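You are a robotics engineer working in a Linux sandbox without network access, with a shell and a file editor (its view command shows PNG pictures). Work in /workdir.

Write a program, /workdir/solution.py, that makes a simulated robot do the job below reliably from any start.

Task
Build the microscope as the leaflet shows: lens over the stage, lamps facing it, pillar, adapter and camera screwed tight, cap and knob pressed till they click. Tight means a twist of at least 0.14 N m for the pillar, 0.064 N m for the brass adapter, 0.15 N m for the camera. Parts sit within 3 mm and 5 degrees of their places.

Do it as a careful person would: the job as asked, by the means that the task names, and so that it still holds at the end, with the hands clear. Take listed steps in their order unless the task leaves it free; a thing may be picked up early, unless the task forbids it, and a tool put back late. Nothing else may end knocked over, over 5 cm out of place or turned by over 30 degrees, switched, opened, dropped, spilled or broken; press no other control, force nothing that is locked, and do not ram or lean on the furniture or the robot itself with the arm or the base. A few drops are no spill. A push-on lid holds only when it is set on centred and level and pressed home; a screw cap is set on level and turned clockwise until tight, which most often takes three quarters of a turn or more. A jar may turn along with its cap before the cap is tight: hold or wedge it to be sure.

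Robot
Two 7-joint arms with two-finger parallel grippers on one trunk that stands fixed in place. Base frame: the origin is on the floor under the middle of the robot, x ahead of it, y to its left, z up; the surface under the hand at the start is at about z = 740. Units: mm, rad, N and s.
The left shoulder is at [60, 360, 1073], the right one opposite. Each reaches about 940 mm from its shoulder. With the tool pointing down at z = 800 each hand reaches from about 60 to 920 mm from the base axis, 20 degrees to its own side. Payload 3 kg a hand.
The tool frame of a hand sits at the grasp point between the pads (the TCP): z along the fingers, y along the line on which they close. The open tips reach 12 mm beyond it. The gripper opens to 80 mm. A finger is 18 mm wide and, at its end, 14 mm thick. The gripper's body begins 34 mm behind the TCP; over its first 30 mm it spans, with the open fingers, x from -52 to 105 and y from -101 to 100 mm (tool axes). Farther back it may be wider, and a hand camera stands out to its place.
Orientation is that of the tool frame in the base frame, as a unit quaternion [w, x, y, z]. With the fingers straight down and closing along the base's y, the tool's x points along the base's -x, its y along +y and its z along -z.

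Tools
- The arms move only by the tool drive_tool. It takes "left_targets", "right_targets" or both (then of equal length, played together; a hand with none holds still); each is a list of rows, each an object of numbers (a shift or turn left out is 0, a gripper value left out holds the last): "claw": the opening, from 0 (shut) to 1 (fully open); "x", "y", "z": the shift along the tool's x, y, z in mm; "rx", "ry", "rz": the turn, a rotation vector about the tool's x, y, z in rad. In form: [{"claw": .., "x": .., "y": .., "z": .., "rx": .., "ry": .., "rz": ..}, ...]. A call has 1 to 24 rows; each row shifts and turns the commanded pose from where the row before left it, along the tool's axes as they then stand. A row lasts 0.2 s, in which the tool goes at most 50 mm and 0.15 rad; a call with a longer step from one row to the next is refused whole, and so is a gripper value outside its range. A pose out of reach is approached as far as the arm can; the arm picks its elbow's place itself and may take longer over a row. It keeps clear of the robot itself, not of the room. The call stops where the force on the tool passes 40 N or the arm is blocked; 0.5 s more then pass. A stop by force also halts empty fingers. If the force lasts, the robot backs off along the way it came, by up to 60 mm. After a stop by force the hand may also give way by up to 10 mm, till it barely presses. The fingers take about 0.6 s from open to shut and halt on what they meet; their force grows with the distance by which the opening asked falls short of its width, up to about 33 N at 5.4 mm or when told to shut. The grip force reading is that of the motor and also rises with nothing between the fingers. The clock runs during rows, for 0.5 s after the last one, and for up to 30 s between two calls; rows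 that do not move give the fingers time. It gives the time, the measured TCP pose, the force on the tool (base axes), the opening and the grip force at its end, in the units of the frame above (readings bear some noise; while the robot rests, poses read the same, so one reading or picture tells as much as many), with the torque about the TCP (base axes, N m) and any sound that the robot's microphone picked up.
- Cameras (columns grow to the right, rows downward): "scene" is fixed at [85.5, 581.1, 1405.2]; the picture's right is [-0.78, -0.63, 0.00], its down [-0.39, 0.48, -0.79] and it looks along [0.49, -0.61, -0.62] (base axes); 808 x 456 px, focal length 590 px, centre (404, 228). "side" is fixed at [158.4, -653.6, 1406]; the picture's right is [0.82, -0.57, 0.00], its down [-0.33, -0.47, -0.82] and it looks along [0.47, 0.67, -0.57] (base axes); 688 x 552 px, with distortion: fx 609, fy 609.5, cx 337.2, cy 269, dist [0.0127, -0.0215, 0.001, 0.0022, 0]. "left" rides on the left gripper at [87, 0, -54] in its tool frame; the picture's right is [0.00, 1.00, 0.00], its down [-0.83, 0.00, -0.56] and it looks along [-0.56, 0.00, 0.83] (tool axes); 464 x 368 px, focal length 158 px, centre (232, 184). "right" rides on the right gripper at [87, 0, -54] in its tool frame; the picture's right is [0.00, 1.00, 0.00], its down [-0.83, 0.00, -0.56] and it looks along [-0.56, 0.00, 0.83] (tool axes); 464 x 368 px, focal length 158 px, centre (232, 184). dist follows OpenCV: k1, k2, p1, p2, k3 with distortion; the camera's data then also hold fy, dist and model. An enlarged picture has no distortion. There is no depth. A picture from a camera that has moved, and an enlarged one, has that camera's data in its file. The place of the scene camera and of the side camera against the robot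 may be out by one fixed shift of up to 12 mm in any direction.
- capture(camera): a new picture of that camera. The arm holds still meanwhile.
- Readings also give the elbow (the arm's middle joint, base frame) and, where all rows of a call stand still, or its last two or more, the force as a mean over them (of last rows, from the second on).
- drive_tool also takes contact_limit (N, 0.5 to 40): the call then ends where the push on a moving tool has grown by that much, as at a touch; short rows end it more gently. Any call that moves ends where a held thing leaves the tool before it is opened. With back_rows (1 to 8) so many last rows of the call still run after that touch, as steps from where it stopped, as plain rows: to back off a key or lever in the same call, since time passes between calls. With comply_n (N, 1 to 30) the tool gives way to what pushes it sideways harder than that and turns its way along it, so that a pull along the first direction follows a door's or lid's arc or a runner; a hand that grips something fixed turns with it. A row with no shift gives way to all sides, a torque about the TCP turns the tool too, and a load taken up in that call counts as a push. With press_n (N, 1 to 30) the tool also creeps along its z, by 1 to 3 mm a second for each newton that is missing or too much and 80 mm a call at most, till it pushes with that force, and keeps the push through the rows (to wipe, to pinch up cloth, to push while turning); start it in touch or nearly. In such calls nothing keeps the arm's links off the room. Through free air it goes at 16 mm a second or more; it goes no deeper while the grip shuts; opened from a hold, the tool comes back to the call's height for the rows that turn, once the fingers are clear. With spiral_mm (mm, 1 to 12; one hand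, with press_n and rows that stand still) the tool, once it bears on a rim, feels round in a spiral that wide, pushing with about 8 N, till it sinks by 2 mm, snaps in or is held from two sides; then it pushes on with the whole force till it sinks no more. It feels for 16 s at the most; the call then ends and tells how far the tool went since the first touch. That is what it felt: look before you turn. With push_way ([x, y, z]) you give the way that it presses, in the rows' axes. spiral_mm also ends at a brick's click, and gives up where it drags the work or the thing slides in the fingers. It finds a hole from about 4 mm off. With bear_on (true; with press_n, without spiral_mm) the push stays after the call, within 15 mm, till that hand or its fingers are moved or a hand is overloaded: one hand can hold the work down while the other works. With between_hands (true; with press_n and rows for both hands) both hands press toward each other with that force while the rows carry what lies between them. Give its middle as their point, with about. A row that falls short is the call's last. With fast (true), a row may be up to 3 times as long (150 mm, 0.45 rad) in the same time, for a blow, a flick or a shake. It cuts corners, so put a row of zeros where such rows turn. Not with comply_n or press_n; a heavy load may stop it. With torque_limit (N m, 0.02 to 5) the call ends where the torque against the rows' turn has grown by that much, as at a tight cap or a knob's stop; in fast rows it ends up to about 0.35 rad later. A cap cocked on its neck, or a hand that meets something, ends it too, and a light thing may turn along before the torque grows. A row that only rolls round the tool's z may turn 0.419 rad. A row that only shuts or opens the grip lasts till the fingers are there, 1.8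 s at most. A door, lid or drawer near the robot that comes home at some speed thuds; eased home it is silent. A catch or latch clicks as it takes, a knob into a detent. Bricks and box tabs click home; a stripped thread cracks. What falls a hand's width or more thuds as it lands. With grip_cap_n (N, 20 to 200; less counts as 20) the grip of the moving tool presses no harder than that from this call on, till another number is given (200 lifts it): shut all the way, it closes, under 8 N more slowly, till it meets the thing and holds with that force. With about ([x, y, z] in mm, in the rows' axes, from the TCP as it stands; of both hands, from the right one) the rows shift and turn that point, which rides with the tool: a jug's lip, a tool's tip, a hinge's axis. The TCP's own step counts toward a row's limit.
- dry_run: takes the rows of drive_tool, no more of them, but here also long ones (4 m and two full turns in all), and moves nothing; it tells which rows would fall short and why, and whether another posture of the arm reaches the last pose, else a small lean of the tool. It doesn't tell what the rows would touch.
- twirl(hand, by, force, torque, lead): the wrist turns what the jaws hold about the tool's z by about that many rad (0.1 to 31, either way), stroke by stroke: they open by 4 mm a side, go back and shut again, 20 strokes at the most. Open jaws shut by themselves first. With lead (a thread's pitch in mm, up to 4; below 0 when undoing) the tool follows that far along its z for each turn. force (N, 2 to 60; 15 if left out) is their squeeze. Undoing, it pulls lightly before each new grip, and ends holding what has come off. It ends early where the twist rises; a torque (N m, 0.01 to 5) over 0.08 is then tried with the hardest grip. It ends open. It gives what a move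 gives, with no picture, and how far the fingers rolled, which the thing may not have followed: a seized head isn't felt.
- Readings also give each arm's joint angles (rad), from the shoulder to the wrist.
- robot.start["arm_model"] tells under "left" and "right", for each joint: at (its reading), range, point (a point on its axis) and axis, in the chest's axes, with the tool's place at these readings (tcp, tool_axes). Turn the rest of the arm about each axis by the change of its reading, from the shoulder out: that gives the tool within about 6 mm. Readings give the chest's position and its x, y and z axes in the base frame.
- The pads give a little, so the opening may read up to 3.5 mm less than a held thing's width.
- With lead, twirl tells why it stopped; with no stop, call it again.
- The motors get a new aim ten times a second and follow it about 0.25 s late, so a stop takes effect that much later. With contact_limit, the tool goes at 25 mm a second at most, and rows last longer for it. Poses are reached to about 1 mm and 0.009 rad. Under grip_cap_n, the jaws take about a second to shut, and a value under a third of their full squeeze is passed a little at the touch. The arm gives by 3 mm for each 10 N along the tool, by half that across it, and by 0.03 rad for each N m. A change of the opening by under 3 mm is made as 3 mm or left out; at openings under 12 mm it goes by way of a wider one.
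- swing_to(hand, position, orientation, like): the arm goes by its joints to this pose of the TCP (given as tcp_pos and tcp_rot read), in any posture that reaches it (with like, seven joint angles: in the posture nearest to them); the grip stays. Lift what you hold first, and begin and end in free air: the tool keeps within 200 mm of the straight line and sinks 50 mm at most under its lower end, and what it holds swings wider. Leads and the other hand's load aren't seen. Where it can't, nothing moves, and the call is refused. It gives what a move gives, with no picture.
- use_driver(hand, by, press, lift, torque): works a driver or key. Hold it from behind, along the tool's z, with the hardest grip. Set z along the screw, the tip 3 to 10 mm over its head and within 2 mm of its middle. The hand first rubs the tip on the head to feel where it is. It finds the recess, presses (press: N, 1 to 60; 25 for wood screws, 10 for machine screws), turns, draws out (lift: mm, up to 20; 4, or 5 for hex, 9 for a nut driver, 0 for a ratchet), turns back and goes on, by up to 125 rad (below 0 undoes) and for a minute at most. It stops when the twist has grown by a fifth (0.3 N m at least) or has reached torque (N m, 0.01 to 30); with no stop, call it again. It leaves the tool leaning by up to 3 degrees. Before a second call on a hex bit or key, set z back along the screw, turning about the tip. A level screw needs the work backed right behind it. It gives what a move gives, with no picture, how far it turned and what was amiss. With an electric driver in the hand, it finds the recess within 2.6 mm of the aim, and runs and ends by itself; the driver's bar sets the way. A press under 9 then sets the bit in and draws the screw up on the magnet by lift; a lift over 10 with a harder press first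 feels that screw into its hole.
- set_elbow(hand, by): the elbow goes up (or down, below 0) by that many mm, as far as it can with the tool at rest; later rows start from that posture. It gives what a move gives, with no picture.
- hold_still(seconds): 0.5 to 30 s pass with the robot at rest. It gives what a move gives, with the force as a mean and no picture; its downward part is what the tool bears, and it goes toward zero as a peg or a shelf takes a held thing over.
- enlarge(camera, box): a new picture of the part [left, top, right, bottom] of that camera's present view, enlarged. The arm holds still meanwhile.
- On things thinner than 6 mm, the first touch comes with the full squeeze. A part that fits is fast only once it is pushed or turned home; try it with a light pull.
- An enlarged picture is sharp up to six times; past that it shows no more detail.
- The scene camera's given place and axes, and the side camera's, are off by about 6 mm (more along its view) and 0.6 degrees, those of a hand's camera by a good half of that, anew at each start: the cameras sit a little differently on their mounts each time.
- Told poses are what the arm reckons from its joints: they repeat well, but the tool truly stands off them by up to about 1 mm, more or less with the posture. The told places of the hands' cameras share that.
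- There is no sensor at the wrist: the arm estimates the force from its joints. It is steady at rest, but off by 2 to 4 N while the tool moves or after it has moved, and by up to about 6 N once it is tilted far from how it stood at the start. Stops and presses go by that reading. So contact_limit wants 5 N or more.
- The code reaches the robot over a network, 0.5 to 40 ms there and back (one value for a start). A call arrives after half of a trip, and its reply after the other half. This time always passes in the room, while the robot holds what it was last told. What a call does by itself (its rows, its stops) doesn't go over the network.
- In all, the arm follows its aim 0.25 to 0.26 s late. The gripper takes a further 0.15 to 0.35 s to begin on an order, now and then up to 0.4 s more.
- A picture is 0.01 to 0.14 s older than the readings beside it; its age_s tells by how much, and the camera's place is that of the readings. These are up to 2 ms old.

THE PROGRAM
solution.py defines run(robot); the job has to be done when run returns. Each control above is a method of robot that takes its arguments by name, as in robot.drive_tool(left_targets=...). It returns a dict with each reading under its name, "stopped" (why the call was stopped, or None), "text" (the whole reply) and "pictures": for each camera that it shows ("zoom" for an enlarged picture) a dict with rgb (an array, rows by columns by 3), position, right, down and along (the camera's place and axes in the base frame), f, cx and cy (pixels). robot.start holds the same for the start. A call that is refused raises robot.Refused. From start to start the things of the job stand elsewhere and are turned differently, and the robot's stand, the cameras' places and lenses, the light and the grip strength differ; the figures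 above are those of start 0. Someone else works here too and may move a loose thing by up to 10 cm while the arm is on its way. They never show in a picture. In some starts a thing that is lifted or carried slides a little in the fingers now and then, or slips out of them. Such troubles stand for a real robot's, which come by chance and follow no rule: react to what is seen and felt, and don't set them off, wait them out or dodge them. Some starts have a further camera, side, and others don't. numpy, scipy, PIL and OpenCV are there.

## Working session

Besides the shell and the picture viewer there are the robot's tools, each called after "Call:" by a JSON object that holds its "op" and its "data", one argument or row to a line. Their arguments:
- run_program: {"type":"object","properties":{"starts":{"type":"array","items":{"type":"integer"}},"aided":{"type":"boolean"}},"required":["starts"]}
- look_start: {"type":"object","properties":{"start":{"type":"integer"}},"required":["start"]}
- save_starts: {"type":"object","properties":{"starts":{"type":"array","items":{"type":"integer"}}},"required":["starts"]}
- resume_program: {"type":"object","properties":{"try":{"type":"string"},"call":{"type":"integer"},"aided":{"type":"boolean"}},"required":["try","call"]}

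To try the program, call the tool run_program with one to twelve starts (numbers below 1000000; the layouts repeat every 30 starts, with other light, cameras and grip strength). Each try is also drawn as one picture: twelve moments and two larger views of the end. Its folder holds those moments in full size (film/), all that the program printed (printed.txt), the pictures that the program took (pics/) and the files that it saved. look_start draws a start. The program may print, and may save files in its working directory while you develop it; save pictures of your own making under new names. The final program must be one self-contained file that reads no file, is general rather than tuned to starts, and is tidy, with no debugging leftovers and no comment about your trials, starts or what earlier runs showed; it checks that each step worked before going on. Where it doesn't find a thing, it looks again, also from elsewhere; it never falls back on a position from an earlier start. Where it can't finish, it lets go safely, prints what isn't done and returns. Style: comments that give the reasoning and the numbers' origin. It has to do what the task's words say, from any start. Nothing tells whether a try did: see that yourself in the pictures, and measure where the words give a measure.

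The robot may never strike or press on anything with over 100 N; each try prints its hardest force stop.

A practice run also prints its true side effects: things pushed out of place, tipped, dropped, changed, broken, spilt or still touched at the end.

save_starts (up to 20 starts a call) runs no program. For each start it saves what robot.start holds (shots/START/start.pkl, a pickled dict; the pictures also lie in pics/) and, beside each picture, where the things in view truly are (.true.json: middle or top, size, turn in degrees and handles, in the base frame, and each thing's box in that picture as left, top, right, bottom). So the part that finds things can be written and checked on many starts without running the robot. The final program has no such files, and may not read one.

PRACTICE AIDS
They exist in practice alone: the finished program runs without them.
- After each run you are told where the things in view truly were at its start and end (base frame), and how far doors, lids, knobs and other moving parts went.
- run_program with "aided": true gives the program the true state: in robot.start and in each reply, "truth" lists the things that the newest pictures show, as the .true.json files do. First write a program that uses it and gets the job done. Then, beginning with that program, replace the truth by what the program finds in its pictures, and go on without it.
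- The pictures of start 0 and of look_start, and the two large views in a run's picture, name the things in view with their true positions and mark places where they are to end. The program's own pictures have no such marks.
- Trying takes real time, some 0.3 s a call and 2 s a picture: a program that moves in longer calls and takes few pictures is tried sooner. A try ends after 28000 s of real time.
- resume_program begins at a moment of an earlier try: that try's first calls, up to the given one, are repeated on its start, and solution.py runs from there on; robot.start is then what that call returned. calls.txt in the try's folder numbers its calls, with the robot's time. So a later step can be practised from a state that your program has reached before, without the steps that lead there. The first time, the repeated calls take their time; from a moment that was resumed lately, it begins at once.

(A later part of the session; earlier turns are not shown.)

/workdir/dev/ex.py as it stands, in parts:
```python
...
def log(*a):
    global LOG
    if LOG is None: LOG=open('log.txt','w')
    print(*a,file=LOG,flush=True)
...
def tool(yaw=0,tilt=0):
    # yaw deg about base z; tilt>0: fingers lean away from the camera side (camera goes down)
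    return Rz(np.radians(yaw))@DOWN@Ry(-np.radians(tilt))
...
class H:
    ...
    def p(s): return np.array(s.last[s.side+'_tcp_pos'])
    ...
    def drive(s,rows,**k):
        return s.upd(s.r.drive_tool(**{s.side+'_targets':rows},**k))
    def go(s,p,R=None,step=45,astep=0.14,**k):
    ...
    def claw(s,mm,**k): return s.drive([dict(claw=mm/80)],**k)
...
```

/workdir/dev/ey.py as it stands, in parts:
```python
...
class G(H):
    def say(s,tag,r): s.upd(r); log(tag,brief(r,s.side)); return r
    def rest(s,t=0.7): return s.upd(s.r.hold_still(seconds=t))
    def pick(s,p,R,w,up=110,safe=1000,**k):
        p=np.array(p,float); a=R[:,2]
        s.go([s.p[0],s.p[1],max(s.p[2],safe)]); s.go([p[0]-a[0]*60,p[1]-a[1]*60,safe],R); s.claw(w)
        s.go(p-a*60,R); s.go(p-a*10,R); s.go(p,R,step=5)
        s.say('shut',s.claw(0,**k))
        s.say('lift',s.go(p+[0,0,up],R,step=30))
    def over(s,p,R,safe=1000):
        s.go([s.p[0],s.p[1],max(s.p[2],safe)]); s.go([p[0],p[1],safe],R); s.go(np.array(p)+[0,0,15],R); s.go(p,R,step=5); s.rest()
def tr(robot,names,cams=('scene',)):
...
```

Call:
{"op": "resume_program", "data": {
  "try": "012_start17",
  "call": 61,
  "aided": true
}}

```text
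start 17: the program ran to its end; ended at 284 s after 65 calls; force stops 0; side effects: none; picture: runs/013_start17/film.png
truly, at the start (base frame, mm): stage disc middle [493.0, 175.0, 761.0], turned -90.0 degrees; lamp middle [419.0, -85.0, 751.0], turned -77.0 degrees; lamp middle [751.0, -166.0, 770.0], turned 96.0 degrees; height sleeve middle [653.0, 227.0, 783.0], turned -63.0 degrees; focus arm middle [627.0, 306.0, 765.0], turned -85.0 degrees; zoom lens middle [460.0, 40.0, 784.0], turned 157.0 degrees; dimmer knob middle [527.0, 299.0, 756.0], turned 148.0 degrees; pillar middle [693.0, 165.0, 837.0], turned -90.0 degrees; pillar cap middle [719.0, -295.0, 747.0], turned 70.0 degrees; brass adapter middle [673.0, -182.0, 766.0], turned -96.0 degrees; camera middle [613.0, -99.0, 771.0], turned 51.0 degrees; microscope foot middle [608.0, 35.0, 764.0], turned -90.0 degrees; microscope work board middle [593.0, 35.0, 751.0], turned -90.0 degrees; white charging lead middle [717.0, -360.0, 742.0]; small flat plug middle [816.0, -334.0, 744.0], turned -90.0 degrees; wide plug middle [817.0, -386.0, 744.0], turned -90.0 degrees
truly, at the end (base frame, mm): stage disc middle [580.0, 35.0, 765.0], turned -88.0 degrees; lamp middle [419.0, -85.0, 751.0], turned -77.0 degrees; lamp middle [751.0, -166.0, 770.0], turned 96.0 degrees; height sleeve middle [670.0, 35.0, 803.0], turned -63.0 degrees; focus arm middle [622.0, 34.0, 854.0], turned -89.0 degrees; zoom lens middle [460.0, 40.0, 784.0], turned 157.0 degrees; dimmer knob middle [532.0, 89.0, 775.0], turned 144.0 degrees; pillar middle [670.0, 35.0, 857.0], turned -84.0 degrees; pillar cap middle [670.0, 35.0, 945.0], turned 73.0 degrees; brass adapter middle [673.0, -182.0, 766.0],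 turned -96.0 degrees; camera middle [613.0, -99.0, 771.0], turned 51.0 degrees; microscope foot middle [608.0, 35.0, 764.0], turned -90.0 degrees; microscope work board middle [593.0, 35.0, 751.0], turned -90.0 degrees; microscope leaflet middle [908.0, 103.0, 873.0], turned -93.0 degrees
```

```bash
cd /workdir && d=$(ls -d runs/* | tail -1); echo $d; cat $d/log.txt | sed -e 's/left_mean force: \[[^]]*\] | right_mean force: \[[^]]*\]//'; tail -1 $d/calls.txt
```

```text
runs/013_start17
shut [t201.7]  ||  || p[652.2 226.8 813.5] F[ 0.7  0.2 -0.6] Tq[0.18, -0.28, -0.05] w35.5 g44.0
lift [t203.1]  ||  || p[653.  226.7 914.4] F[ 0.3 -1.  -1.4] Tq[0.26, -0.16, -0.03] w35.5 g43.8
sleeve spiral [t221.8]  ||  || p[669.8  35.4 925. ] F[-1.1  0.1 -1.7] Tq[0.38, -0.37, 0.0] w35.5 g43.9
   truth {'name': 'height sleeve', 'centre': [670.0, 35.0, 894.0], 'yaw': -63.0, 'tilt': 1, 'foot_top_z': [859.0, 930.0]}
down [t222.6]  ||  || p[669.7  35.  921.2] F[-1.3 -0.6 -0.6] Tq[0.43, -0.33, 0.03] w35.5 g43.9
open [t223.7]  ||  || p[669.8  35.  921.2] F[-1.1 -0.7  0.4] Tq[0.43, -0.32, 0.02] w50.4 g0.0
   truth {'name': 'height sleeve', 'centre': [670.0, 35.0, 803.0], 'yaw': -63.0, 'tilt': 0, 'foot_top_z': [768.0, 838.0]}
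shut [t233.8]  ||  || p[586.1 301.5 761.4] F[-0.3 -0.2 -0.4] Tq[0.27, -0.16, 0.04] w55.6 g43.5
lift [t235.1]  ||  || p[584.9 302.9 862.5] F[-0.3 -0.2 -2. ] Tq[0.18, -0.12, -0.02] w55.6 g44.5
   truth {'name': 'focus arm', 'centre': [626.0, 307.0, 866.0], 'yaw': -84.0, 'tilt': 0, 'foot_top_z': [848.0, 884.0]}
   truth {'name': 'focus arm', 'centre': [621.0, 36.0, 966.0], 'yaw': -89.0, 'tilt': 0, 'foot_top_z': [949.0, 984.0]}
arm spiral [t254.7]  ||  || p[580.   33.9 882.8] F[-0.2 -0.7 -2.2] Tq[0.17, -0.14, -0.12] w55.6 g43.5
   truth {'name': 'focus arm', 'centre': [621.0, 35.0, 886.0], 'yaw': -89.0, 'tilt': 0, 'foot_top_z': [868.0, 904.0]}
down [t256.7]  ||  || p[580.3  34.3 850.2] F[ 3.  -1.3 -0.1] Tq[0.16, -0.29, 0.04] w55.6 g43.9
   truth {'name': 'focus arm', 'centre': [621.0, 35.0, 854.0], 'yaw': -89.0, 'tilt': 1, 'foot_top_z': [836.0, 873.0]}
open [t257.9]  ||  || p[579.6  34.6 849.1] F[-1.7 -0.1  0. ] Tq[0.13, -0.41, -0.01] w67.7 g0.0
   truth {'name': 'focus arm', 'centre': [622.0, 34.0, 854.0], 'yaw': -89.0, 'tilt': 2, 'foot_top_z': [835.0, 873.0]}
go err left [ 500.  400. 1050.] [ 2.1 -0.7  0.4] [-0.  0. -0.]
go err right [ 719. -295.  754.] [0.6 0.1 6.4] [-0.01 -0.   -0.  ]
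shut [t271.2]  ||  || p[ 720.6 -293.1  760.1] F[3.1 1.7 9.5] Tq[0.43, 0.42, -0.14] w28.3 g44.0
go err right [ 719. -295.  864.] [-1.5 -0.7 -6.3] [ 0.01  0.01 -0.  ]
lift [t272.6]  ||  || p[ 717.5 -295.7  857.7] F[ 0.6 -1.1 -2.3] Tq[0.29, 0.0, -0.08] w28.3 g43.8
cap spiral [t282.0]  ||  | the right tool went since the first touch: [0.0, 0.8, -6.0] | heard: snap | stopped in row 3 (right hand): it sank and bears again, or is held from two sides; the commanded pose is now the measured one || p[670.4  35.8 957.2] F[-0.2  0.2  0.3] Tq[0.2, 0.05, -0.13] w28.3 g44.1
   truth {'name': 'pillar cap', 'centre': [670.0, 35.0, 945.0], 'yaw': 73.0, 'tilt': 0, 'foot_top_z': [938.0, 952.0]}
open [t283.0]  ||  || p[670.4  35.8 957.1] F[ 0.1 -0.2 -0.2] Tq[0.18, 0.06, -0.11] w44.3 g0.0
   truth {'name': 'pillar cap', 'centre': [670.0, 35.0, 945.0], 'yaw': 73.0, 'tilt': 0, 'foot_top_z': [938.0, 952.0]}
126 284.0 s capture
```

```bash
cd /workdir && cat > solution.py <<'E'
import sys; sys.path.insert(0,'/workdir/dev')
from ey import *
F=np.array([580,35,764.])
def run(robot):
    R=G(robot,'right'); L=G(robot,'left'); L.rest(); R.rest()
    N=['zoom lens','brass adapter','focus arm','camera']
    R.go([500,0,1050])
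    R.pick([460,40,748+69],tool(0),70,up=120)
    R.over([580,34,852+69+4],tool(0),safe=960)
    R.say('lens spiral',R.drive([{}]*3,press_n=8,spiral_mm=4))
    tr(robot,N)
    R.say('open',R.claw(62)); R.go(R.p+[0,0,130]); tr(robot,N)
    R.pick([673,-182,748+22],tool(0),54)
    R.go([R.p[0],R.p[1],1000]); R.go([580,34,1000]); 
    R.over([580,34,870+22+4],tool(50),safe=1000)
    R.say('ad spiral',R.drive([{}]*3,press_n=6,spiral_mm=4))
    tr(robot,N); log(R.q)
    R.say('twirl',robot.twirl(hand='right',by=1.7,force=30,torque=0.1,lead=1.5)); tr(robot,N); log(R.q,R.R[:,0])
E
```

```text
(no output)
```

Call:
{"op": "resume_program", "data": {
  "try": "013_start17",
  "call": 126,
  "aided": true
}}

```text
start 17: the program ran to its end; ended at 364 s after 40 calls; force stops 0; side effects: none; picture: runs/014_start17/film.png
truly, at the start (base frame, mm): stage disc middle [493.0, 175.0, 761.0], turned -90.0 degrees; lamp middle [419.0, -85.0, 751.0], turned -77.0 degrees; lamp middle [751.0, -166.0, 770.0], turned 96.0 degrees; height sleeve middle [653.0, 227.0, 783.0], turned -63.0 degrees; focus arm middle [627.0, 306.0, 765.0], turned -85.0 degrees; zoom lens middle [460.0, 40.0, 784.0], turned 157.0 degrees; dimmer knob middle [527.0, 299.0, 756.0], turned 148.0 degrees; pillar middle [693.0, 165.0, 837.0], turned -90.0 degrees; pillar cap middle [719.0, -295.0, 747.0], turned 70.0 degrees; brass adapter middle [673.0, -182.0, 766.0], turned -96.0 degrees; camera middle [613.0, -99.0, 771.0], turned 51.0 degrees; microscope foot middle [608.0, 35.0, 764.0], turned -90.0 degrees; microscope work board middle [593.0, 35.0, 751.0], turned -90.0 degrees; white charging lead middle [717.0, -360.0, 742.0]; small flat plug middle [816.0, -334.0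, 744.0], turned -90.0 degrees; wide plug middle [817.0, -386.0, 744.0], turned -90.0 degrees
truly, at the end (base frame, mm): stage disc middle [580.0, 35.0, 765.0], turned -89.0 degrees; lamp middle [419.0, -85.0, 751.0], turned -77.0 degrees; lamp middle [751.0, -166.0, 770.0], turned 96.0 degrees; height sleeve middle [670.0, 35.0, 803.0], turned -63.0 degrees; focus arm middle [625.0, 307.0, 765.0], turned -84.0 degrees; zoom lens middle [582.0, 34.0, 807.0], turned 167.0 degrees; dimmer knob middle [532.0, 89.0, 775.0], turned 144.0 degrees; pillar middle [670.0, 35.0, 857.0], turned -84.0 degrees; pillar cap middle [670.0, 35.0, 945.0], turned 75.0 degrees; brass adapter middle [582.0, 34.0, 858.0], turned -143.0 degrees; camera middle [613.0, -99.0, 771.0], turned 51.0 degrees; microscope foot middle [608.0, 35.0, 764.0], turned -90.0 degrees; microscope work board middle [593.0, 35.0, 751.0], turned -90.0 degrees; microscope leaflet middle [908.0, 103.0, 873.0], turned -93.0 degrees; white charging lead middle [717.0, -360.0, 742.0]
```

```bash
cd /workdir && cat > dev/ll.sh <<'E'
d=$(ls -d /workdir/runs/* | tail -1); echo $d; cat $d/log.txt | sed -e 's/left_mean force: \[[^]]*\] | right_mean force: \[[^]]*\]//' -e "s/'//g" -e 's/; the commanded pose is now the measured one/ CM/' -e 's/\.0\([],]\)/\1/g'; tail -1 $d/calls.txt
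E
sh dev/ll.sh
```

```text
/workdir/runs/014_start17
shut [t296.5]  ||  || p[459.1  40.  817.3] F[ 1.9 -0.5 -0.7] Tq[0.07, 0.17, -0.02] w49.3 g43.8
lift [t297.8]  ||  || p[461.1  39.9 936.8] F[ 0.2 -0.7 -2.2] Tq[0.07, -0.01, -0.08] w49.3 g43.8
lens spiral [t315.7]  ||  || p[579.6  33.9 845.4] F[ 0.4 -2.1 -0.2] Tq[0.21, 0.01, 0.05] w49.3 g43.9
   truth {name: focus arm, centre: [625, 307, 765], yaw: -84, tilt: 0, foot_top_z: [748, 782]}
   truth {name: zoom lens, centre: [580, 33, 812], yaw: 157, tilt: 1, foot_top_z: [776, 849]}
   truth {name: brass adapter, centre: [673, -182, 766], yaw: -96, tilt: 0, foot_top_z: [748, 784]}
   truth {name: camera, centre: [613, -99, 771], yaw: 51, tilt: 0, foot_top_z: [748, 794]}
open [t316.7]  ||  || p[579.7  33.9 845.6] F[ 1.1 -2.1  0.6] Tq[0.19, 0.13, 0] w62.3 g0.1
   truth {name: focus arm, centre: [625, 307, 765], yaw: -84, tilt: 0, foot_top_z: [748, 782]}
   truth {name: zoom lens, centre: [579, 33, 807], yaw: 157, tilt: 0, foot_top_z: [771, 844]}
   truth {name: brass adapter, centre: [673, -182, 766], yaw: -96, tilt: 0, foot_top_z: [748, 784]}
   truth {name: camera, centre: [613, -99, 771], yaw: 51, tilt: 0, foot_top_z: [748, 794]}
shut [t326.8]  ||  || p[ 673.1 -182.1  770.5] F[ 0.8 -0.1  0.3] Tq[0.01, 0.14, -0.06] w33.0 g43.7
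lift [t328.1]  ||  || p[ 672.5 -181.9  878.7] F[ 1.2 -0.7 -1.9] Tq[0.08, 0.12, -0.08] w33.0 g44.5
ad spiral [t357]  ||  | the right tool went since the first touch: [0.3, 0.6, -0.2] || p[581.   34.7 862.7] F[-0.6  0.4  5.8] Tq[0.06, 0.02, -0.05] w33.0 g44.1
   truth {name: focus arm, centre: [625, 307, 765], yaw: -84, tilt: 0, foot_top_z: [748, 782]}
   truth {name: zoom lens, centre: [581, 34, 807], yaw: 168, tilt: 0, foot_top_z: [771, 844]}
   truth {name: brass adapter, centre: [581, 34, 858], yaw: -46, tilt: 0, foot_top_z: [840, 876]}
   truth {name: camera, centre: [613, -99, 771], yaw: 51, tilt: 0, foot_top_z: [748, 794]}
[ 0.43  0.59  0.23  1.8  -0.19  0.77 -0.1 ]
twirl [t364.2]  ||  | fingers rolled: 1.693 | strokes: 2 || p[580.9  33.3 859.5] F[-0.1  0.3 -0.5] Tq[0.09, 0.04, -0.08] w51.4 g0.0
   truth {name: focus arm, centre: [625, 307, 765], yaw: -84, tilt: 0, foot_top_z: [748, 782]}
   truth {name: zoom lens, centre: [582, 34, 807], yaw: 167, tilt: 0, foot_top_z: [771, 844]}
   truth {name: brass adapter, centre: [582, 34, 858], yaw: -143, tilt: 0, foot_top_z: [840, 876]}
   truth {name: camera, centre: [613, -99, 771], yaw: 51, tilt: 0, foot_top_z: [748, 794]}
[ 0.72  0.58 -0.08  1.81  0.06  0.74  1.43] [-0.68  0.73 -0.  ]
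166 364.3 s capture
```

```bash
cd /workdir && ls runs/014_start17 runs/014_start17/film runs/013_start17/pics | head -60; sed -n '78,100p' runs/014_start17/calls.txt; echo; sed -n '78,100p' runs/013_start17/calls.txt
```

```text
runs/013_start17/pics:
076_scene.json
076_scene.png
098_scene.json
098_scene.png
102_scene.json
102_scene.png
111_scene.json
111_scene.png
117_scene.json
117_scene.png
118_zoom.json
118_zoom.png
120_scene.json
120_scene.png
122_scene.json
122_scene.png
125_scene.json
125_scene.png
142_scene.json
142_scene.png
145_scene.json
145_scene.png

runs/014_start17:
calls.txt
film
film.png
log.txt
pics
printed.txt
solution.py

runs/014_start17/film:
00_184s.png
01_204s.png
02_222s.png
03_255s.png
04_269s.png
05_284s.png
06_300s.png
07_316s.png
08_318s.png
09_357s.png
10_357s.png
11_364s.png
78 209.2 s hold_still
79 221.8 s drive_tool
80 221.8 s capture
81 222.6 s drive_tool
82 223.7 s drive_tool
83 224.8 s drive_tool
84 224.9 s capture
85 225.6 s drive_tool
86 227.6 s drive_tool
87 228.7 s drive_tool
88 230.1 s drive_tool
89 231.0 s drive_tool
90 232.1 s drive_tool
91 233.8 s drive_tool
92 235.5 s drive_tool
93 235.5 s capture
94 237.1 s drive_tool
95 238.8 s drive_tool
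96 239.8 s drive_tool
97 241.1 s drive_tool
98 242.3 s hold_still
99 242.4 s capture
100 242.4 s enlarge

78 209.2 s hold_still
79 221.8 s drive_tool
80 221.8 s capture
81 222.6 s drive_tool
82 223.7 s drive_tool
83 224.8 s drive_tool
84 224.9 s capture
85 225.6 s drive_tool
86 227.6 s drive_tool
87 228.7 s drive_tool
88 230.1 s drive_tool
89 231.0 s drive_tool
90 232.1 s drive_tool
91 233.8 s drive_tool
92 235.1 s drive_tool
93 235.1 s capture
94 236.7 s drive_tool
95 238.6 s drive_tool
96 239.5 s drive_tool
97 240.8 s drive_tool
98 242.1 s hold_still
99 242.1 s capture
100 242.2 s enlarge
```

View /workdir/runs/014_start17/film.png

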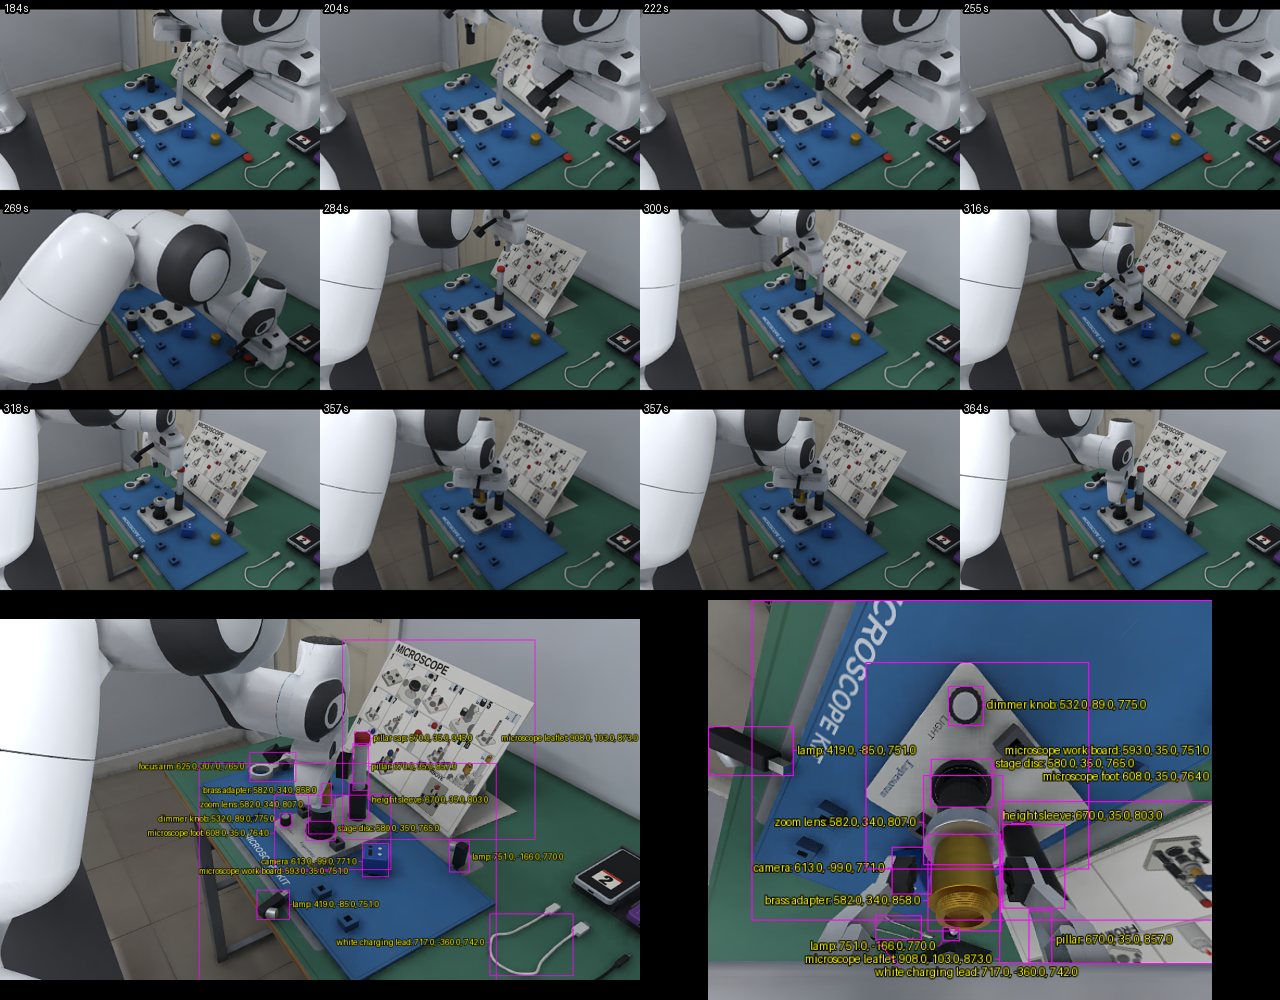

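```bash
cd /workdir && cat > solution.py <<'E'
import sys; sys.path.insert(0,'/workdir/dev')
from ey import *
F=np.array([580,35,764.])
def run(robot):
    R=G(robot,'right'); L=G(robot,'left'); L.rest(); R.rest()
    N=['zoom lens','brass adapter','focus arm','camera']
    for k in range(3):
        t=tr(robot,['focus arm'],('left','scene','side'))[0]
        a=np.radians(t['yaw']+90); d=np.array([np.cos(a),np.sin(a),0]); ring=np.array(t['centre'][:2]+[748.])-d*41.5
        L.pick(ring+[0,0,14],tool(np.degrees(a)),78,up=100)
        if L.w>50: break
    L.over([580,35,946+14+3],tool(0),safe=1050)
    L.say('arm spiral',L.drive([{}]*3,press_n=5,spiral_mm=4))
    L.say('down',L.go([L.p[0],L.p[1],838+14-2],step=20,contact_limit=8))
    L.say('open',L.claw(68)); L.go(L.p+[0,0,180]); tr(robot,['focus arm'])
    L.go([500,400,1050])
    R.pick([719,-295,740+14],tool(90),50)
    R.over([670,35,946+14+3],tool(0),safe=1030)
    R.say('cap spiral',R.drive([{}]*3,press_n=20,spiral_mm=4))
    R.say('open',R.claw(44)); R.go(R.p+[0,0,80]); tr(robot,['pillar cap'])
    R.go([500,0,1050])
    R.pick([460,40,748+69],tool(0),70,up=120)
    R.over([580,34,852+69+4],tool(0),safe=960)
    R.say('lens spiral',R.drive([{}]*3,press_n=8,spiral_mm=4))
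    tr(robot,N[:3])
    R.say('open',R.claw(62)); R.go(R.p+[0,0,130]); tr(robot,N[:3])
    R.pick([673,-182,748+22],tool(0),54)
    R.go([R.p[0],R.p[1],1000]); R.go([580,34,1000]); 
    R.over([580,34,870+22+4],tool(50),safe=1000)
    R.say('ad spiral',R.drive([{}]*3,press_n=6,spiral_mm=4))
    tr(robot,N[:3]); log(R.q)
    for k in range(14):
        r=R.say('twirl',robot.twirl(hand='right',by=1.7,force=30,torque=0.1,lead=1.5)); tr(robot,N[:3])
        if 'rose' in r['text']: break
        R.go(R.p,tool(50))
E
```

```text
(no output)
```

Call:
{"op": "resume_program", "data": {
  "try": "014_start17",
  "call": 84,
  "aided": true
}}

```text
start 17: the program ran to its end; ended at 522 s after 119 calls; force stops 0; side effects: none; picture: runs/015_start17/film.png
truly, at the start (base frame, mm): stage disc middle [493.0, 175.0, 761.0], turned -90.0 degrees; lamp middle [419.0, -85.0, 751.0], turned -77.0 degrees; lamp middle [751.0, -166.0, 770.0], turned 96.0 degrees; height sleeve middle [653.0, 227.0, 783.0], turned -63.0 degrees; focus arm middle [627.0, 306.0, 765.0], turned -85.0 degrees; zoom lens middle [460.0, 40.0, 784.0], turned 157.0 degrees; dimmer knob middle [527.0, 299.0, 756.0], turned 148.0 degrees; pillar middle [693.0, 165.0, 837.0], turned -90.0 degrees; pillar cap middle [719.0, -295.0, 747.0], turned 70.0 degrees; brass adapter middle [673.0, -182.0, 766.0], turned -96.0 degrees; camera middle [613.0, -99.0, 771.0], turned 51.0 degrees; microscope foot middle [608.0, 35.0, 764.0], turned -90.0 degrees; microscope work board middle [593.0, 35.0, 751.0], turned -90.0 degrees; white charging lead middle [717.0, -360.0, 742.0]; small flat plug middle [816.0, -334.0, 744.0], turned -90.0 degrees; wide plug middle [817.0, -386.0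, 744.0], turned -90.0 degrees
truly, at the end (base frame, mm): stage disc middle [580.0, 35.0, 765.0], turned -91.0 degrees; lamp middle [419.0, -85.0, 751.0], turned -77.0 degrees; lamp middle [751.0, -166.0, 770.0], turned 96.0 degrees; height sleeve middle [670.0, 35.0, 803.0], turned -67.0 degrees; focus arm middle [627.0, 305.0, 765.0], turned -85.0 degrees; zoom lens middle [575.0, 34.0, 807.0], turned -144.0 degrees; dimmer knob middle [532.0, 89.0, 775.0], turned 144.0 degrees; pillar middle [670.0, 35.0, 857.0], turned -84.0 degrees; pillar cap middle [670.0, 35.0, 945.0], turned -18.0 degrees; brass adapter middle [575.0, 34.0, 857.0], turned 28.0 degrees; camera middle [613.0, -99.0, 771.0], turned 51.0 degrees; microscope foot middle [608.0, 35.0, 764.0], turned -90.0 degrees; microscope work board middle [593.0, 35.0, 751.0], turned -90.0 degrees; microscope leaflet middle [908.0, 103.0, 873.0], turned -93.0 degrees; white charging lead middle [717.0, -360.0, 742.0]
```

```bash
cd /workdir && sh dev/ll.sh | cut -c1-260 | sed -e 's/truth {name: //' | head -90
```

```text
/workdir/runs/015_start17
   focus arm, centre: [627, 306, 765], yaw: -85, tilt: 0, foot_top_z: [748, 782]}
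shut [t238.2]  ||  || p[585.2 301.9 762. ] F[-0.4 -1.9  0.1] Tq[0.23, -0.14, -0.14] w55.6 g43.9
lift [t239.6]  ||  || p[584.8 302.6 861.6] F[ 0.  -0.5 -2.5] Tq[0.3, -0.16, -0.09] w55.6 g43.7
STOP stopped in row 4 (left hand): the held thing left the tool CM
go err left [ 584.8  302.6 1050. ] [ -0.7   0.1 -62.8] [-0.01 -0.01 -0.  ]
arm spiral [t258.9]  ||  || p[580.4  34.9 883.2] F[-0.4 -0.2 -0.5] Tq[0.18, -0.22, 0.11] w0.0 g32.0
down [t260.8]  ||  || p[580.3  34.8 850.3] F[-0.5 -0.6 -0.5] Tq[0.28, -0.14, -0.09] w0.0 g32.2
open [t262.1]  ||  || p[580.4  34.8 850.4] F[-0.4 -0.6 -0.6] Tq[0.28, -0.14, -0.09] w68.4 g0.0
   focus arm, centre: [627, 305, 765], yaw: -85, tilt: 0, foot_top_z: [748, 782]}
shut [t276.1]  ||  || p[ 718.6 -294.8  754.1] F[ 0.5  0.2 -1. ] Tq[0.02, 0.13, 0.03] w28.7 g43.7
lift [t277.5]  ||  || p[ 718.2 -295.3  863.5] F[-1.5  0.1  0.1] Tq[0.05, -0.03, -0.18] w28.7 g44.1
cap spiral [t293.1]  ||  | the right tool went since the first touch: [-0.2, 0, -1.2] | heard: snap | stopped in row 3 (right hand): it sank and bears again, or is held from two sides CM || p[669.3  35.8 951.7] F[-0.5 -1.6  2.4] Tq[0.18, 0.24, -0.1] w28.5 g43.
open [t294.3]  ||  || p[669.3  35.7 951.5] F[ 0.4 -1.8  0.8] Tq[0.24, 0.21, -0.06] w44.5 g0.1
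   pillar cap, centre: [670, 35, 945], yaw: -18, tilt: 0, foot_top_z: [938, 952]}
shut [t305.9]  ||  || p[459.5  40.3 817.1] F[1.1 0.9 1.7] Tq[-0.02, 0.21, -0.05] w49.3 g44.4
lift [t307.2]  ||  || p[460.9  39.9 936.3] F[ 1.1  0.2 -2.9] Tq[-0.06, 0.13, -0.09] w49.3 g43.8
lens spiral [t324.7]  ||  || p[580.   33.4 844.9] F[ 1.  -0.3 -2.8] Tq[0.18, 0.09, 0] w49.3 g43.3
   focus arm, centre: [627, 305, 765], yaw: -85, tilt: 0, foot_top_z: [748, 782]}
   zoom lens, centre: [580, 33, 812], yaw: 157, tilt: 1, foot_top_z: [775, 849]}
   brass adapter, centre: [673, -182, 766], yaw: -96, tilt: 0, foot_top_z: [748, 784]}
open [t325.9]  ||  || p[580.   33.4 845. ] F[ 0.3 -0.5 -0.8] Tq[0.07, 0.06, -0.05] w62.3 g0.0
   focus arm, centre: [627, 305, 765], yaw: -85, tilt: 0, foot_top_z: [748, 782]}
   zoom lens, centre: [580, 33, 807], yaw: 157, tilt: 0, foot_top_z: [771, 844]}
   brass adapter, centre: [673, -182, 766], yaw: -96, tilt: 0, foot_top_z: [748, 784]}
shut [t335.7]  ||  || p[ 672.5 -181.9  769.8] F[ 0.1 -1.4 -1.6] Tq[0.24, 0.05, -0.13] w33.0 g44.0
lift [t337]  ||  || p[ 672.7 -182.   879.6] F[-0.8 -0.1 -1.8] Tq[0.12, 0.02, -0.05] w33.0 g44.2
ad spiral [t365.8]  ||  | the right tool went since the first touch: [-0.1, 0.2, 0] || p[580.3  34.2 862.1] F[ 0.6 -3.8  6. ] Tq[0.08, 0, -0.25] w33.0 g43.9
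   focus arm, centre: [627, 305, 765], yaw: -85, tilt: 0, foot_top_z: [748, 782]}
   zoom lens, centre: [581, 34, 807], yaw: 162, tilt: 0, foot_top_z: [771, 844]}
   brass adapter, centre: [581, 34, 858], yaw: -48, tilt: 0, foot_top_z: [840, 877]}
[ 0.59  0.58  0.07  1.81 -0.06  0.76 -0.16]
twirl [t373]  ||  | fingers rolled: 1.693 | strokes: 2 || p[579.5  34.5 858.6] F[ 0.1 -0.1  1. ] Tq[0, 0.07, -0.15] w51.2 g0.0
   focus arm, centre: [627, 305, 765], yaw: -85, tilt: 0, foot_top_z: [748, 782]}
   zoom lens, centre: [581, 34, 807], yaw: 161, tilt: 0, foot_top_z: [771, 844]}
   brass adapter, centre: [581, 34, 858], yaw: -144, tilt: 0, foot_top_z: [840, 876]}
twirl [t384.2]  ||  | fingers rolled: 1.693 | strokes: 2 || p[579.2  34.7 858.6] F[ 0.7 -1.6  0.2] Tq[0.22, 0.3, -0.26] w51.1 g0.0
   focus arm, centre: [627, 305, 765], yaw: -85, tilt: 0, foot_top_z: [748, 782]}
   zoom lens, centre: [580, 33, 807], yaw: 122, tilt: 0, foot_top_z: [771, 844]}
   brass adapter, centre: [580, 33, 858], yaw: 119, tilt: 0, foot_top_z: [840, 876]}
twirl [t395.5]  ||  | fingers rolled: 1.693 | strokes: 2 || p[578.   34.3 858. ] F[-0.7 -0.3  0.2] Tq[0.01, 0.01, -0.13] w51.5 g0.0
   focus arm, centre: [627, 305, 765], yaw: -85, tilt: 0, foot_top_z: [748, 782]}
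   zoom lens, centre: [578, 33, 807], yaw: 62, tilt: 0, foot_top_z: [771, 844]}
   brass adapter, centre: [578, 33, 858], yaw: 22, tilt: 0, foot_top_z: [840, 876]}
twirl [t406.4]  ||  | fingers rolled: 1.693 | strokes: 2 || p[577.4  34.8 857.4] F[-0.5 -0.9  0.4] Tq[0.18, 0.01, -0.08] w51.4 g0.0
   focus arm, centre: [627, 305, 765], yaw: -85, tilt: 0, foot_top_z: [748, 782]}
   zoom lens, centre: [577, 34, 807], yaw: 13, tilt: 0, foot_top_z: [771, 844]}
   brass adapter, centre: [577, 34, 858], yaw: -76, tilt: 0, foot_top_z: [840, 876]}
twirl [t417.6]  ||  | fingers rolled: 1.693 | strokes: 2 || p[577.4  34.5 857.2] F[ 0.9 -0.9  1.1] Tq[0.04, 0.01, -0.06] w51.1 g0.1
   focus arm, centre: [627, 305, 765], yaw: -85, tilt: 0, foot_top_z: [748, 782]}
   zoom lens, centre: [578, 33, 807], yaw: -34, tilt: 0, foot_top_z: [771, 844]}
   brass adapter, centre: [578, 33, 858], yaw: -173, tilt: 0, foot_top_z: [840, 876]}
twirl [t428.9]  ||  | fingers rolled: 1.693 | strokes: 2 || p[577.2  35.1 857. ] F[ 0.8 -0.3 -0.5] Tq[0.03, 0.03, -0.12] w51.4 g0.0
   focus arm, centre: [627, 305, 765], yaw: -85, tilt: 0, foot_top_z: [748, 782]}
   zoom lens, centre: [576, 34, 807], yaw: -85, tilt: 0, foot_top_z: [771, 844]}
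   brass adapter, centre: [576, 34, 858], yaw: 89, tilt: 0, foot_top_z: [840, 876]}
twirl [t440.1]  ||  | fingers rolled: 1.693 | strokes: 2 || p[577.3  35.1 856.6] F[ 0.4 -1.7 -0.4] Tq[0.21, -0.02, -0.12] w51.4 g0.2
   focus arm, centre: [627, 305, 765], yaw: -85, tilt: 0, foot_top_z: [748, 782]}
   zoom lens, centre: [577, 35, 807], yaw: -152, tilt: 0, foot_top_z: [771, 844]}
   brass adapter, centre: [577, 35, 858], yaw: -9, tilt: 0, foot_top_z: [840, 876]}
twirl [t451.3]  ||  | fingers rolled: 1.693 | strokes: 2 || p[577.   34.6 856. ] F[ 2.1 -0.3 -0.6] Tq[0.09, 0.08, -0.23] w51.4 g0.0
   focus arm, centre: [627, 305, 765], yaw: -85, tilt: 0, foot_top_z: [748, 782]}
   zoom lens, centre: [577, 33, 807], yaw: 168, tilt: 0, foot_top_z: [771, 844]}
   brass adapter, centre: [577, 33, 857], yaw: -106, tilt: 0, foot_top_z: [839, 875]}
twirl [t462.5]  ||  | fingers rolled: 1.693 | strokes: 2 || p[576.5  34.6 855.7] F[ 1.  -1.7  0. ] Tq[0.34, 0.14, -0.13] w51.5 g0.1
   focus arm, centre: [627, 305, 765], yaw: -85, tilt: 0, foot_top_z: [748, 782]}
   zoom lens, centre: [576, 34, 807], yaw: 111, tilt: 0, foot_top_z: [771, 844]}
   brass adapter, centre: [576, 34, 857], yaw: 156, tilt: 0, foot_top_z: [839, 875]}
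twirl [t473.8]  ||  | fingers rolled: 1.693 | strokes: 2 || p[576.1  34.4 855.3] F[ 0.7  0.2 -0.1] Tq[0.11, 0.1, -0.03] w51.2 g0.1
   focus arm, centre: [627, 305, 765], yaw: -85, tilt: 0, foot_top_z: [748, 782]}
   zoom lens, centre: [576, 34, 807], yaw: 62, tilt: 0, foot_top_z: [771, 844]}
   brass adapter, centre: [576, 34, 857], yaw: 58, tilt: 0, foot_top_z: [839, 875]}
twirl [t484.8]  ||  | fingers rolled: 1.693 | strokes: 2 || p[576.1  34.4 854.7] F[ 2.5 -1.4 -0.6] Tq[0.12, 0.17, -0.07] w51.2 g0.1
   focus arm, centre: [627, 305, 765], yaw: -85, tilt: 0, foot_top_z: [748, 782]}
   zoom lens, centre: [577, 33, 807], yaw: 21, tilt: 0, foot_top_z: [771, 844]}
   brass adapter, centre: [577, 33, 857], yaw: -39, tilt: 0, foot_top_z: [839, 875]}
twirl [t496]  ||  | fingers rolled: 1.693 | strokes: 2 || p[575.   34.1 854.7] F[1.3 1.  1. ] Tq[-0.09, 0.06, -0.21] w51.6 g0.0
   focus arm, centre: [627, 305, 765], yaw: -85, tilt: 0, foot_top_z: [748, 782]}
   zoom lens, centre: [575, 33, 807], yaw: -38, tilt: 0, foot_top_z: [771, 844]}
   brass adapter, centre: [575, 33, 857], yaw: -137, tilt: 0, foot_top_z: [839, 875]}
twirl [t507.2]  ||  | fingers rolled: 1.693 | strokes: 2 || p[574.   34.2 854. ] F[ 0.8 -0.2 -0.2] Tq[0.09, 0.1, -0.12] w51.4 g0.1
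   focus arm, centre: [627, 305, 765], yaw: -85, tilt: 0, foot_top_z: [748, 782]}
   zoom lens, centre: [574, 34, 807], yaw: -85, tilt: 0, foot_top_z: [771, 844]}
   brass adapter, centre: [574, 34, 857], yaw: 125, tilt: 0, foot_top_z: [839, 875]}
twirl [t518.4]  ||  | fingers rolled: 1.693 | strokes: 2 || p[574.4  34.6 853.7] F[-0.3 -0.7  1. ] Tq[0.05, -0.14, -0.08] w51.1 g0.0
   focus arm, centre: [627, 305, 765], yaw: -85, tilt: 0, foot_top_z: [748, 782]}
   zoom lens, centre: [575, 34, 807], yaw: -144, tilt: 0, foot_top_z: [771, 844]}
   brass adapter, centre: [575, 34, 857], yaw: 28, tilt: 0, foot_top_z: [839, 875]}
203 521.6 s drive_tool
```

```bash
cd /workdir
cat > solution.py <<'E'
import sys; sys.path.insert(0,'/workdir/dev')
from ey import *
def run(robot):
    R=G(robot,'right'); L=G(robot,'left'); L.rest(); R.rest()
    for k in range(6):
        t=tr(robot,['focus arm'],('left','scene','side'))[0]
        a=np.radians(t['yaw']+90); d=np.array([np.cos(a),np.sin(a),0]); c=np.array(t['centre'][:2]+[748.])
        p=c-d*41.5+[0,0,14] if k%2==0 else c+d*12.5+[0,0,21]
        ya=(np.degrees(a)+90)%180-90
        L.pick(p,tool(ya),78,up=100,safe=960)
        L.go(p+[0,0,220]); L.go(p+[0,60,220]); L.go(p+[0,0,220]); L.rest(3); log('mode',k%2,L.w); tr(robot,['focus arm'],('left',))
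        L.go(p+[0,0,20]); L.go(p,step=5); L.claw(78); L.go(p+[0,0,200])
E
```

```text
(no output)
```

Call:
{"op": "run_program", "data": {
  "starts": [17,5,11],
  "aided": true
}}

```text
start 17: the program ran to its end; ended at 134 s after 122 calls; force stops 8, the hardest at 44 N; side effects: none; picture: runs/016_start17/film.png
truly, at the start (base frame, mm): stage disc middle [493.0, 175.0, 761.0], turned -90.0 degrees; lamp middle [419.0, -85.0, 751.0], turned -77.0 degrees; lamp middle [751.0, -166.0, 770.0], turned 96.0 degrees; height sleeve middle [653.0, 227.0, 783.0], turned -63.0 degrees; focus arm middle [627.0, 306.0, 765.0], turned -85.0 degrees; zoom lens middle [460.0, 40.0, 784.0], turned 157.0 degrees; dimmer knob middle [527.0, 299.0, 756.0], turned 148.0 degrees; pillar middle [693.0, 165.0, 837.0], turned -90.0 degrees; pillar cap middle [719.0, -295.0, 747.0], turned 70.0 degrees; brass adapter middle [673.0, -182.0, 766.0], turned -96.0 degrees; camera middle [613.0, -99.0, 771.0], turned 51.0 degrees; microscope foot middle [608.0, 35.0, 764.0], turned -90.0 degrees; microscope work board middle [593.0, 35.0, 751.0], turned -90.0 degrees; white charging lead middle [717.0, -360.0, 742.0]; small flat plug middle [816.0, -334.0, 744.0], turned -90.0 degrees; wide plug middle [817.0, -386.0, 744.0], turned -90.0 degrees
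truly, at the end (base frame, mm): stage disc middle [493.0, 175.0, 761.0], turned -90.0 degrees; lamp middle [419.0, -85.0, 751.0], turned -77.0 degrees; lamp middle [751.0, -166.0, 770.0], turned 96.0 degrees; height sleeve middle [661.0, 219.0, 783.0], turned -41.0 degrees; focus arm middle [667.0, 293.0, 765.0], turned -85.0 degrees; zoom lens middle [460.0, 40.0, 784.0], turned 157.0 degrees; dimmer knob middle [527.0, 299.0, 756.0], turned 148.0 degrees; pillar middle [693.0, 165.0, 837.0], turned -90.0 degrees; pillar cap middle [719.0, -295.0, 747.0], turned 70.0 degrees; brass adapter middle [673.0, -182.0, 766.0], turned -96.0 degrees; camera middle [613.0, -99.0, 771.0], turned 51.0 degrees; microscope leaflet middle [908.0, 103.0, 873.0], turned -93.0 degrees; microscope foot middle [608.0, 35.0, 764.0], turned -90.0 degrees; microscope work board middle [593.0, 35.0, 751.0], turned -90.0 degrees; white charging lead middle [717.0, -360.0, 742.0]; small flat plug middle [816.0, -334.0, 744.0], turned -90.0 degrees

start 5: the program ran to its end; ended at 127 s after 122 calls; force stops 0; side effects: none; picture: runs/016_start5/film.png
truly, at the start (base frame, mm): stage disc middle [393.0, 225.0, 761.0], turned -90.0 degrees; lamp middle [352.0, 33.0, 757.0], turned -111.0 degrees; lamp middle [677.0, -226.0, 748.0], turned -40.0 degrees; height sleeve middle [669.0, 280.0, 775.0], turned -150.0 degrees; focus arm middle [479.0, 300.0, 765.0], turned -90.0 degrees; zoom lens middle [593.0, -45.0, 784.0], turned -90.0 degrees; dimmer knob middle [490.0, 384.0, 756.0], turned -15.0 degrees; pillar middle [593.0, 215.0, 837.0], turned -90.0 degrees; pillar cap middle [668.0, -122.0, 747.0], turned 47.0 degrees; brass adapter middle [578.0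, -118.0, 766.0], turned 149.0 degrees; camera middle [499.0, -69.0, 771.0], turned 14.0 degrees; white charging lead middle [617.0, -310.0, 742.0]; small flat plug middle [716.0, -284.0, 744.0], turned -90.0 degrees; wide plug middle [717.0, -336.0, 744.0], turned -90.0 degrees; microscope foot middle [508.0, 85.0, 764.0], turned -90.0 degrees; microscope work board middle [493.0, 85.0, 751.0], turned -90.0 degrees
truly, at the end (base frame, mm): stage disc middle [393.0, 225.0, 761.0], turned -90.0 degrees; lamp middle [352.0, 33.0, 757.0], turned -111.0 degrees; lamp middle [677.0, -226.0, 748.0], turned -40.0 degrees; height sleeve middle [669.0, 280.0, 775.0], turned -150.0 degrees; focus arm middle [480.0, 303.0, 765.0], turned -90.0 degrees; zoom lens middle [593.0, -45.0, 784.0], turned -90.0 degrees; dimmer knob middle [490.0, 384.0, 756.0], turned -15.0 degrees; pillar middle [593.0, 215.0, 837.0], turned -90.0 degrees; pillar cap middle [668.0, -122.0, 747.0], turned 47.0 degrees; brass adapter middle [578.0, -118.0, 766.0], turned 149.0 degrees; camera middle [499.0, -69.0, 771.0], turned 14.0 degrees; microscope foot middle [508.0, 85.0, 764.0], turned -90.0 degrees; microscope work board middle [493.0, 85.0, 751.0], turned -90.0 degrees; white charging lead middle [617.0, -310.0, 742.0]; small flat plug middle [716.0, -284.0, 744.0], turned -90.0 degrees; wide plug middle [717.0, -336.0, 744.0], turned -90.0 degrees

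start 11: the program ran to its end; ended at 157 s after 122 calls; force stops 5, the hardest at 44 N; side effects: none; picture: runs/016_start11/film.png
truly, at the start (base frame, mm): stage disc middle [543.0, 125.0, 761.0], turned -90.0 degrees; lamp middle [663.0, -132.0, 757.0], turned 17.0 degrees; lamp middle [769.0, -353.0, 770.0], turned -43.0 degrees; height sleeve middle [739.0, 279.0, 783.0], turned -174.0 degrees; focus arm middle [629.0, 200.0, 765.0], turned -90.0 degrees; zoom lens middle [734.0, -190.0, 784.0], turned -19.0 degrees; dimmer knob middle [548.0, 291.0, 756.0], turned 146.0 degrees; pillar middle [743.0, 115.0, 837.0], turned -90.0 degrees; pillar cap middle [763.0, -269.0, 755.0], turned -178.0 degrees; brass adapter middle [831.0, -311.0, 758.0], turned -120.0 degrees; camera middle [520.0, 32.0, 771.0], turned 28.0 degrees; microscope foot middle [658.0, -15.0, 764.0], turned -90.0 degrees; microscope work board middle [643.0, -15.0, 751.0], turned -90.0 degrees; white charging lead middle [767.0, -410.0, 742.0]; small flat plug middle [866.0, -384.0, 744.0], turned -90.0 degrees; microscope leaflet middle [979.0, -44.0, 873.0], turned -103.0 degrees
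truly, at the end (base frame, mm): stage disc middle [543.0, 125.0, 761.0], turned -90.0 degrees; lamp middle [663.0, -132.0, 757.0], turned 17.0 degrees; lamp middle [769.0, -353.0, 770.0], turned -43.0 degrees; height sleeve middle [740.0, 279.0, 783.0], turned -173.0 degrees; focus arm middle [775.0, 191.0, 772.0], turned -40.0 degrees; zoom lens middle [734.0, -190.0, 784.0], turned -19.0 degrees; dimmer knob middle [548.0, 291.0, 756.0], turned 146.0 degrees; pillar middle [743.0, 116.0, 837.0], turned -91.0 degrees; pillar cap middle [763.0, -269.0, 755.0], turned -178.0 degrees; brass adapter middle [831.0, -311.0, 758.0], turned -120.0 degrees; camera middle [520.0, 32.0, 771.0], turned 28.0 degrees; microscope foot middle [658.0, -15.0, 764.0], turned -90.0 degrees; microscope work board middle [643.0, -15.0, 751.0], turned -90.0 degrees; microscope leaflet middle [979.0, -44.0, 873.0], turned -103.0 degrees; white charging lead middle [767.0, -410.0, 742.0]; orange cloth middle [1131.0, 305.0, 763.0], its own corners [[1125.0, 289.0, 740.0], [1123.0, 200.0, 741.0], [1117.0, 317.0, 786.0], [1174.0, 391.0, 741.0]], 23% lying open
```

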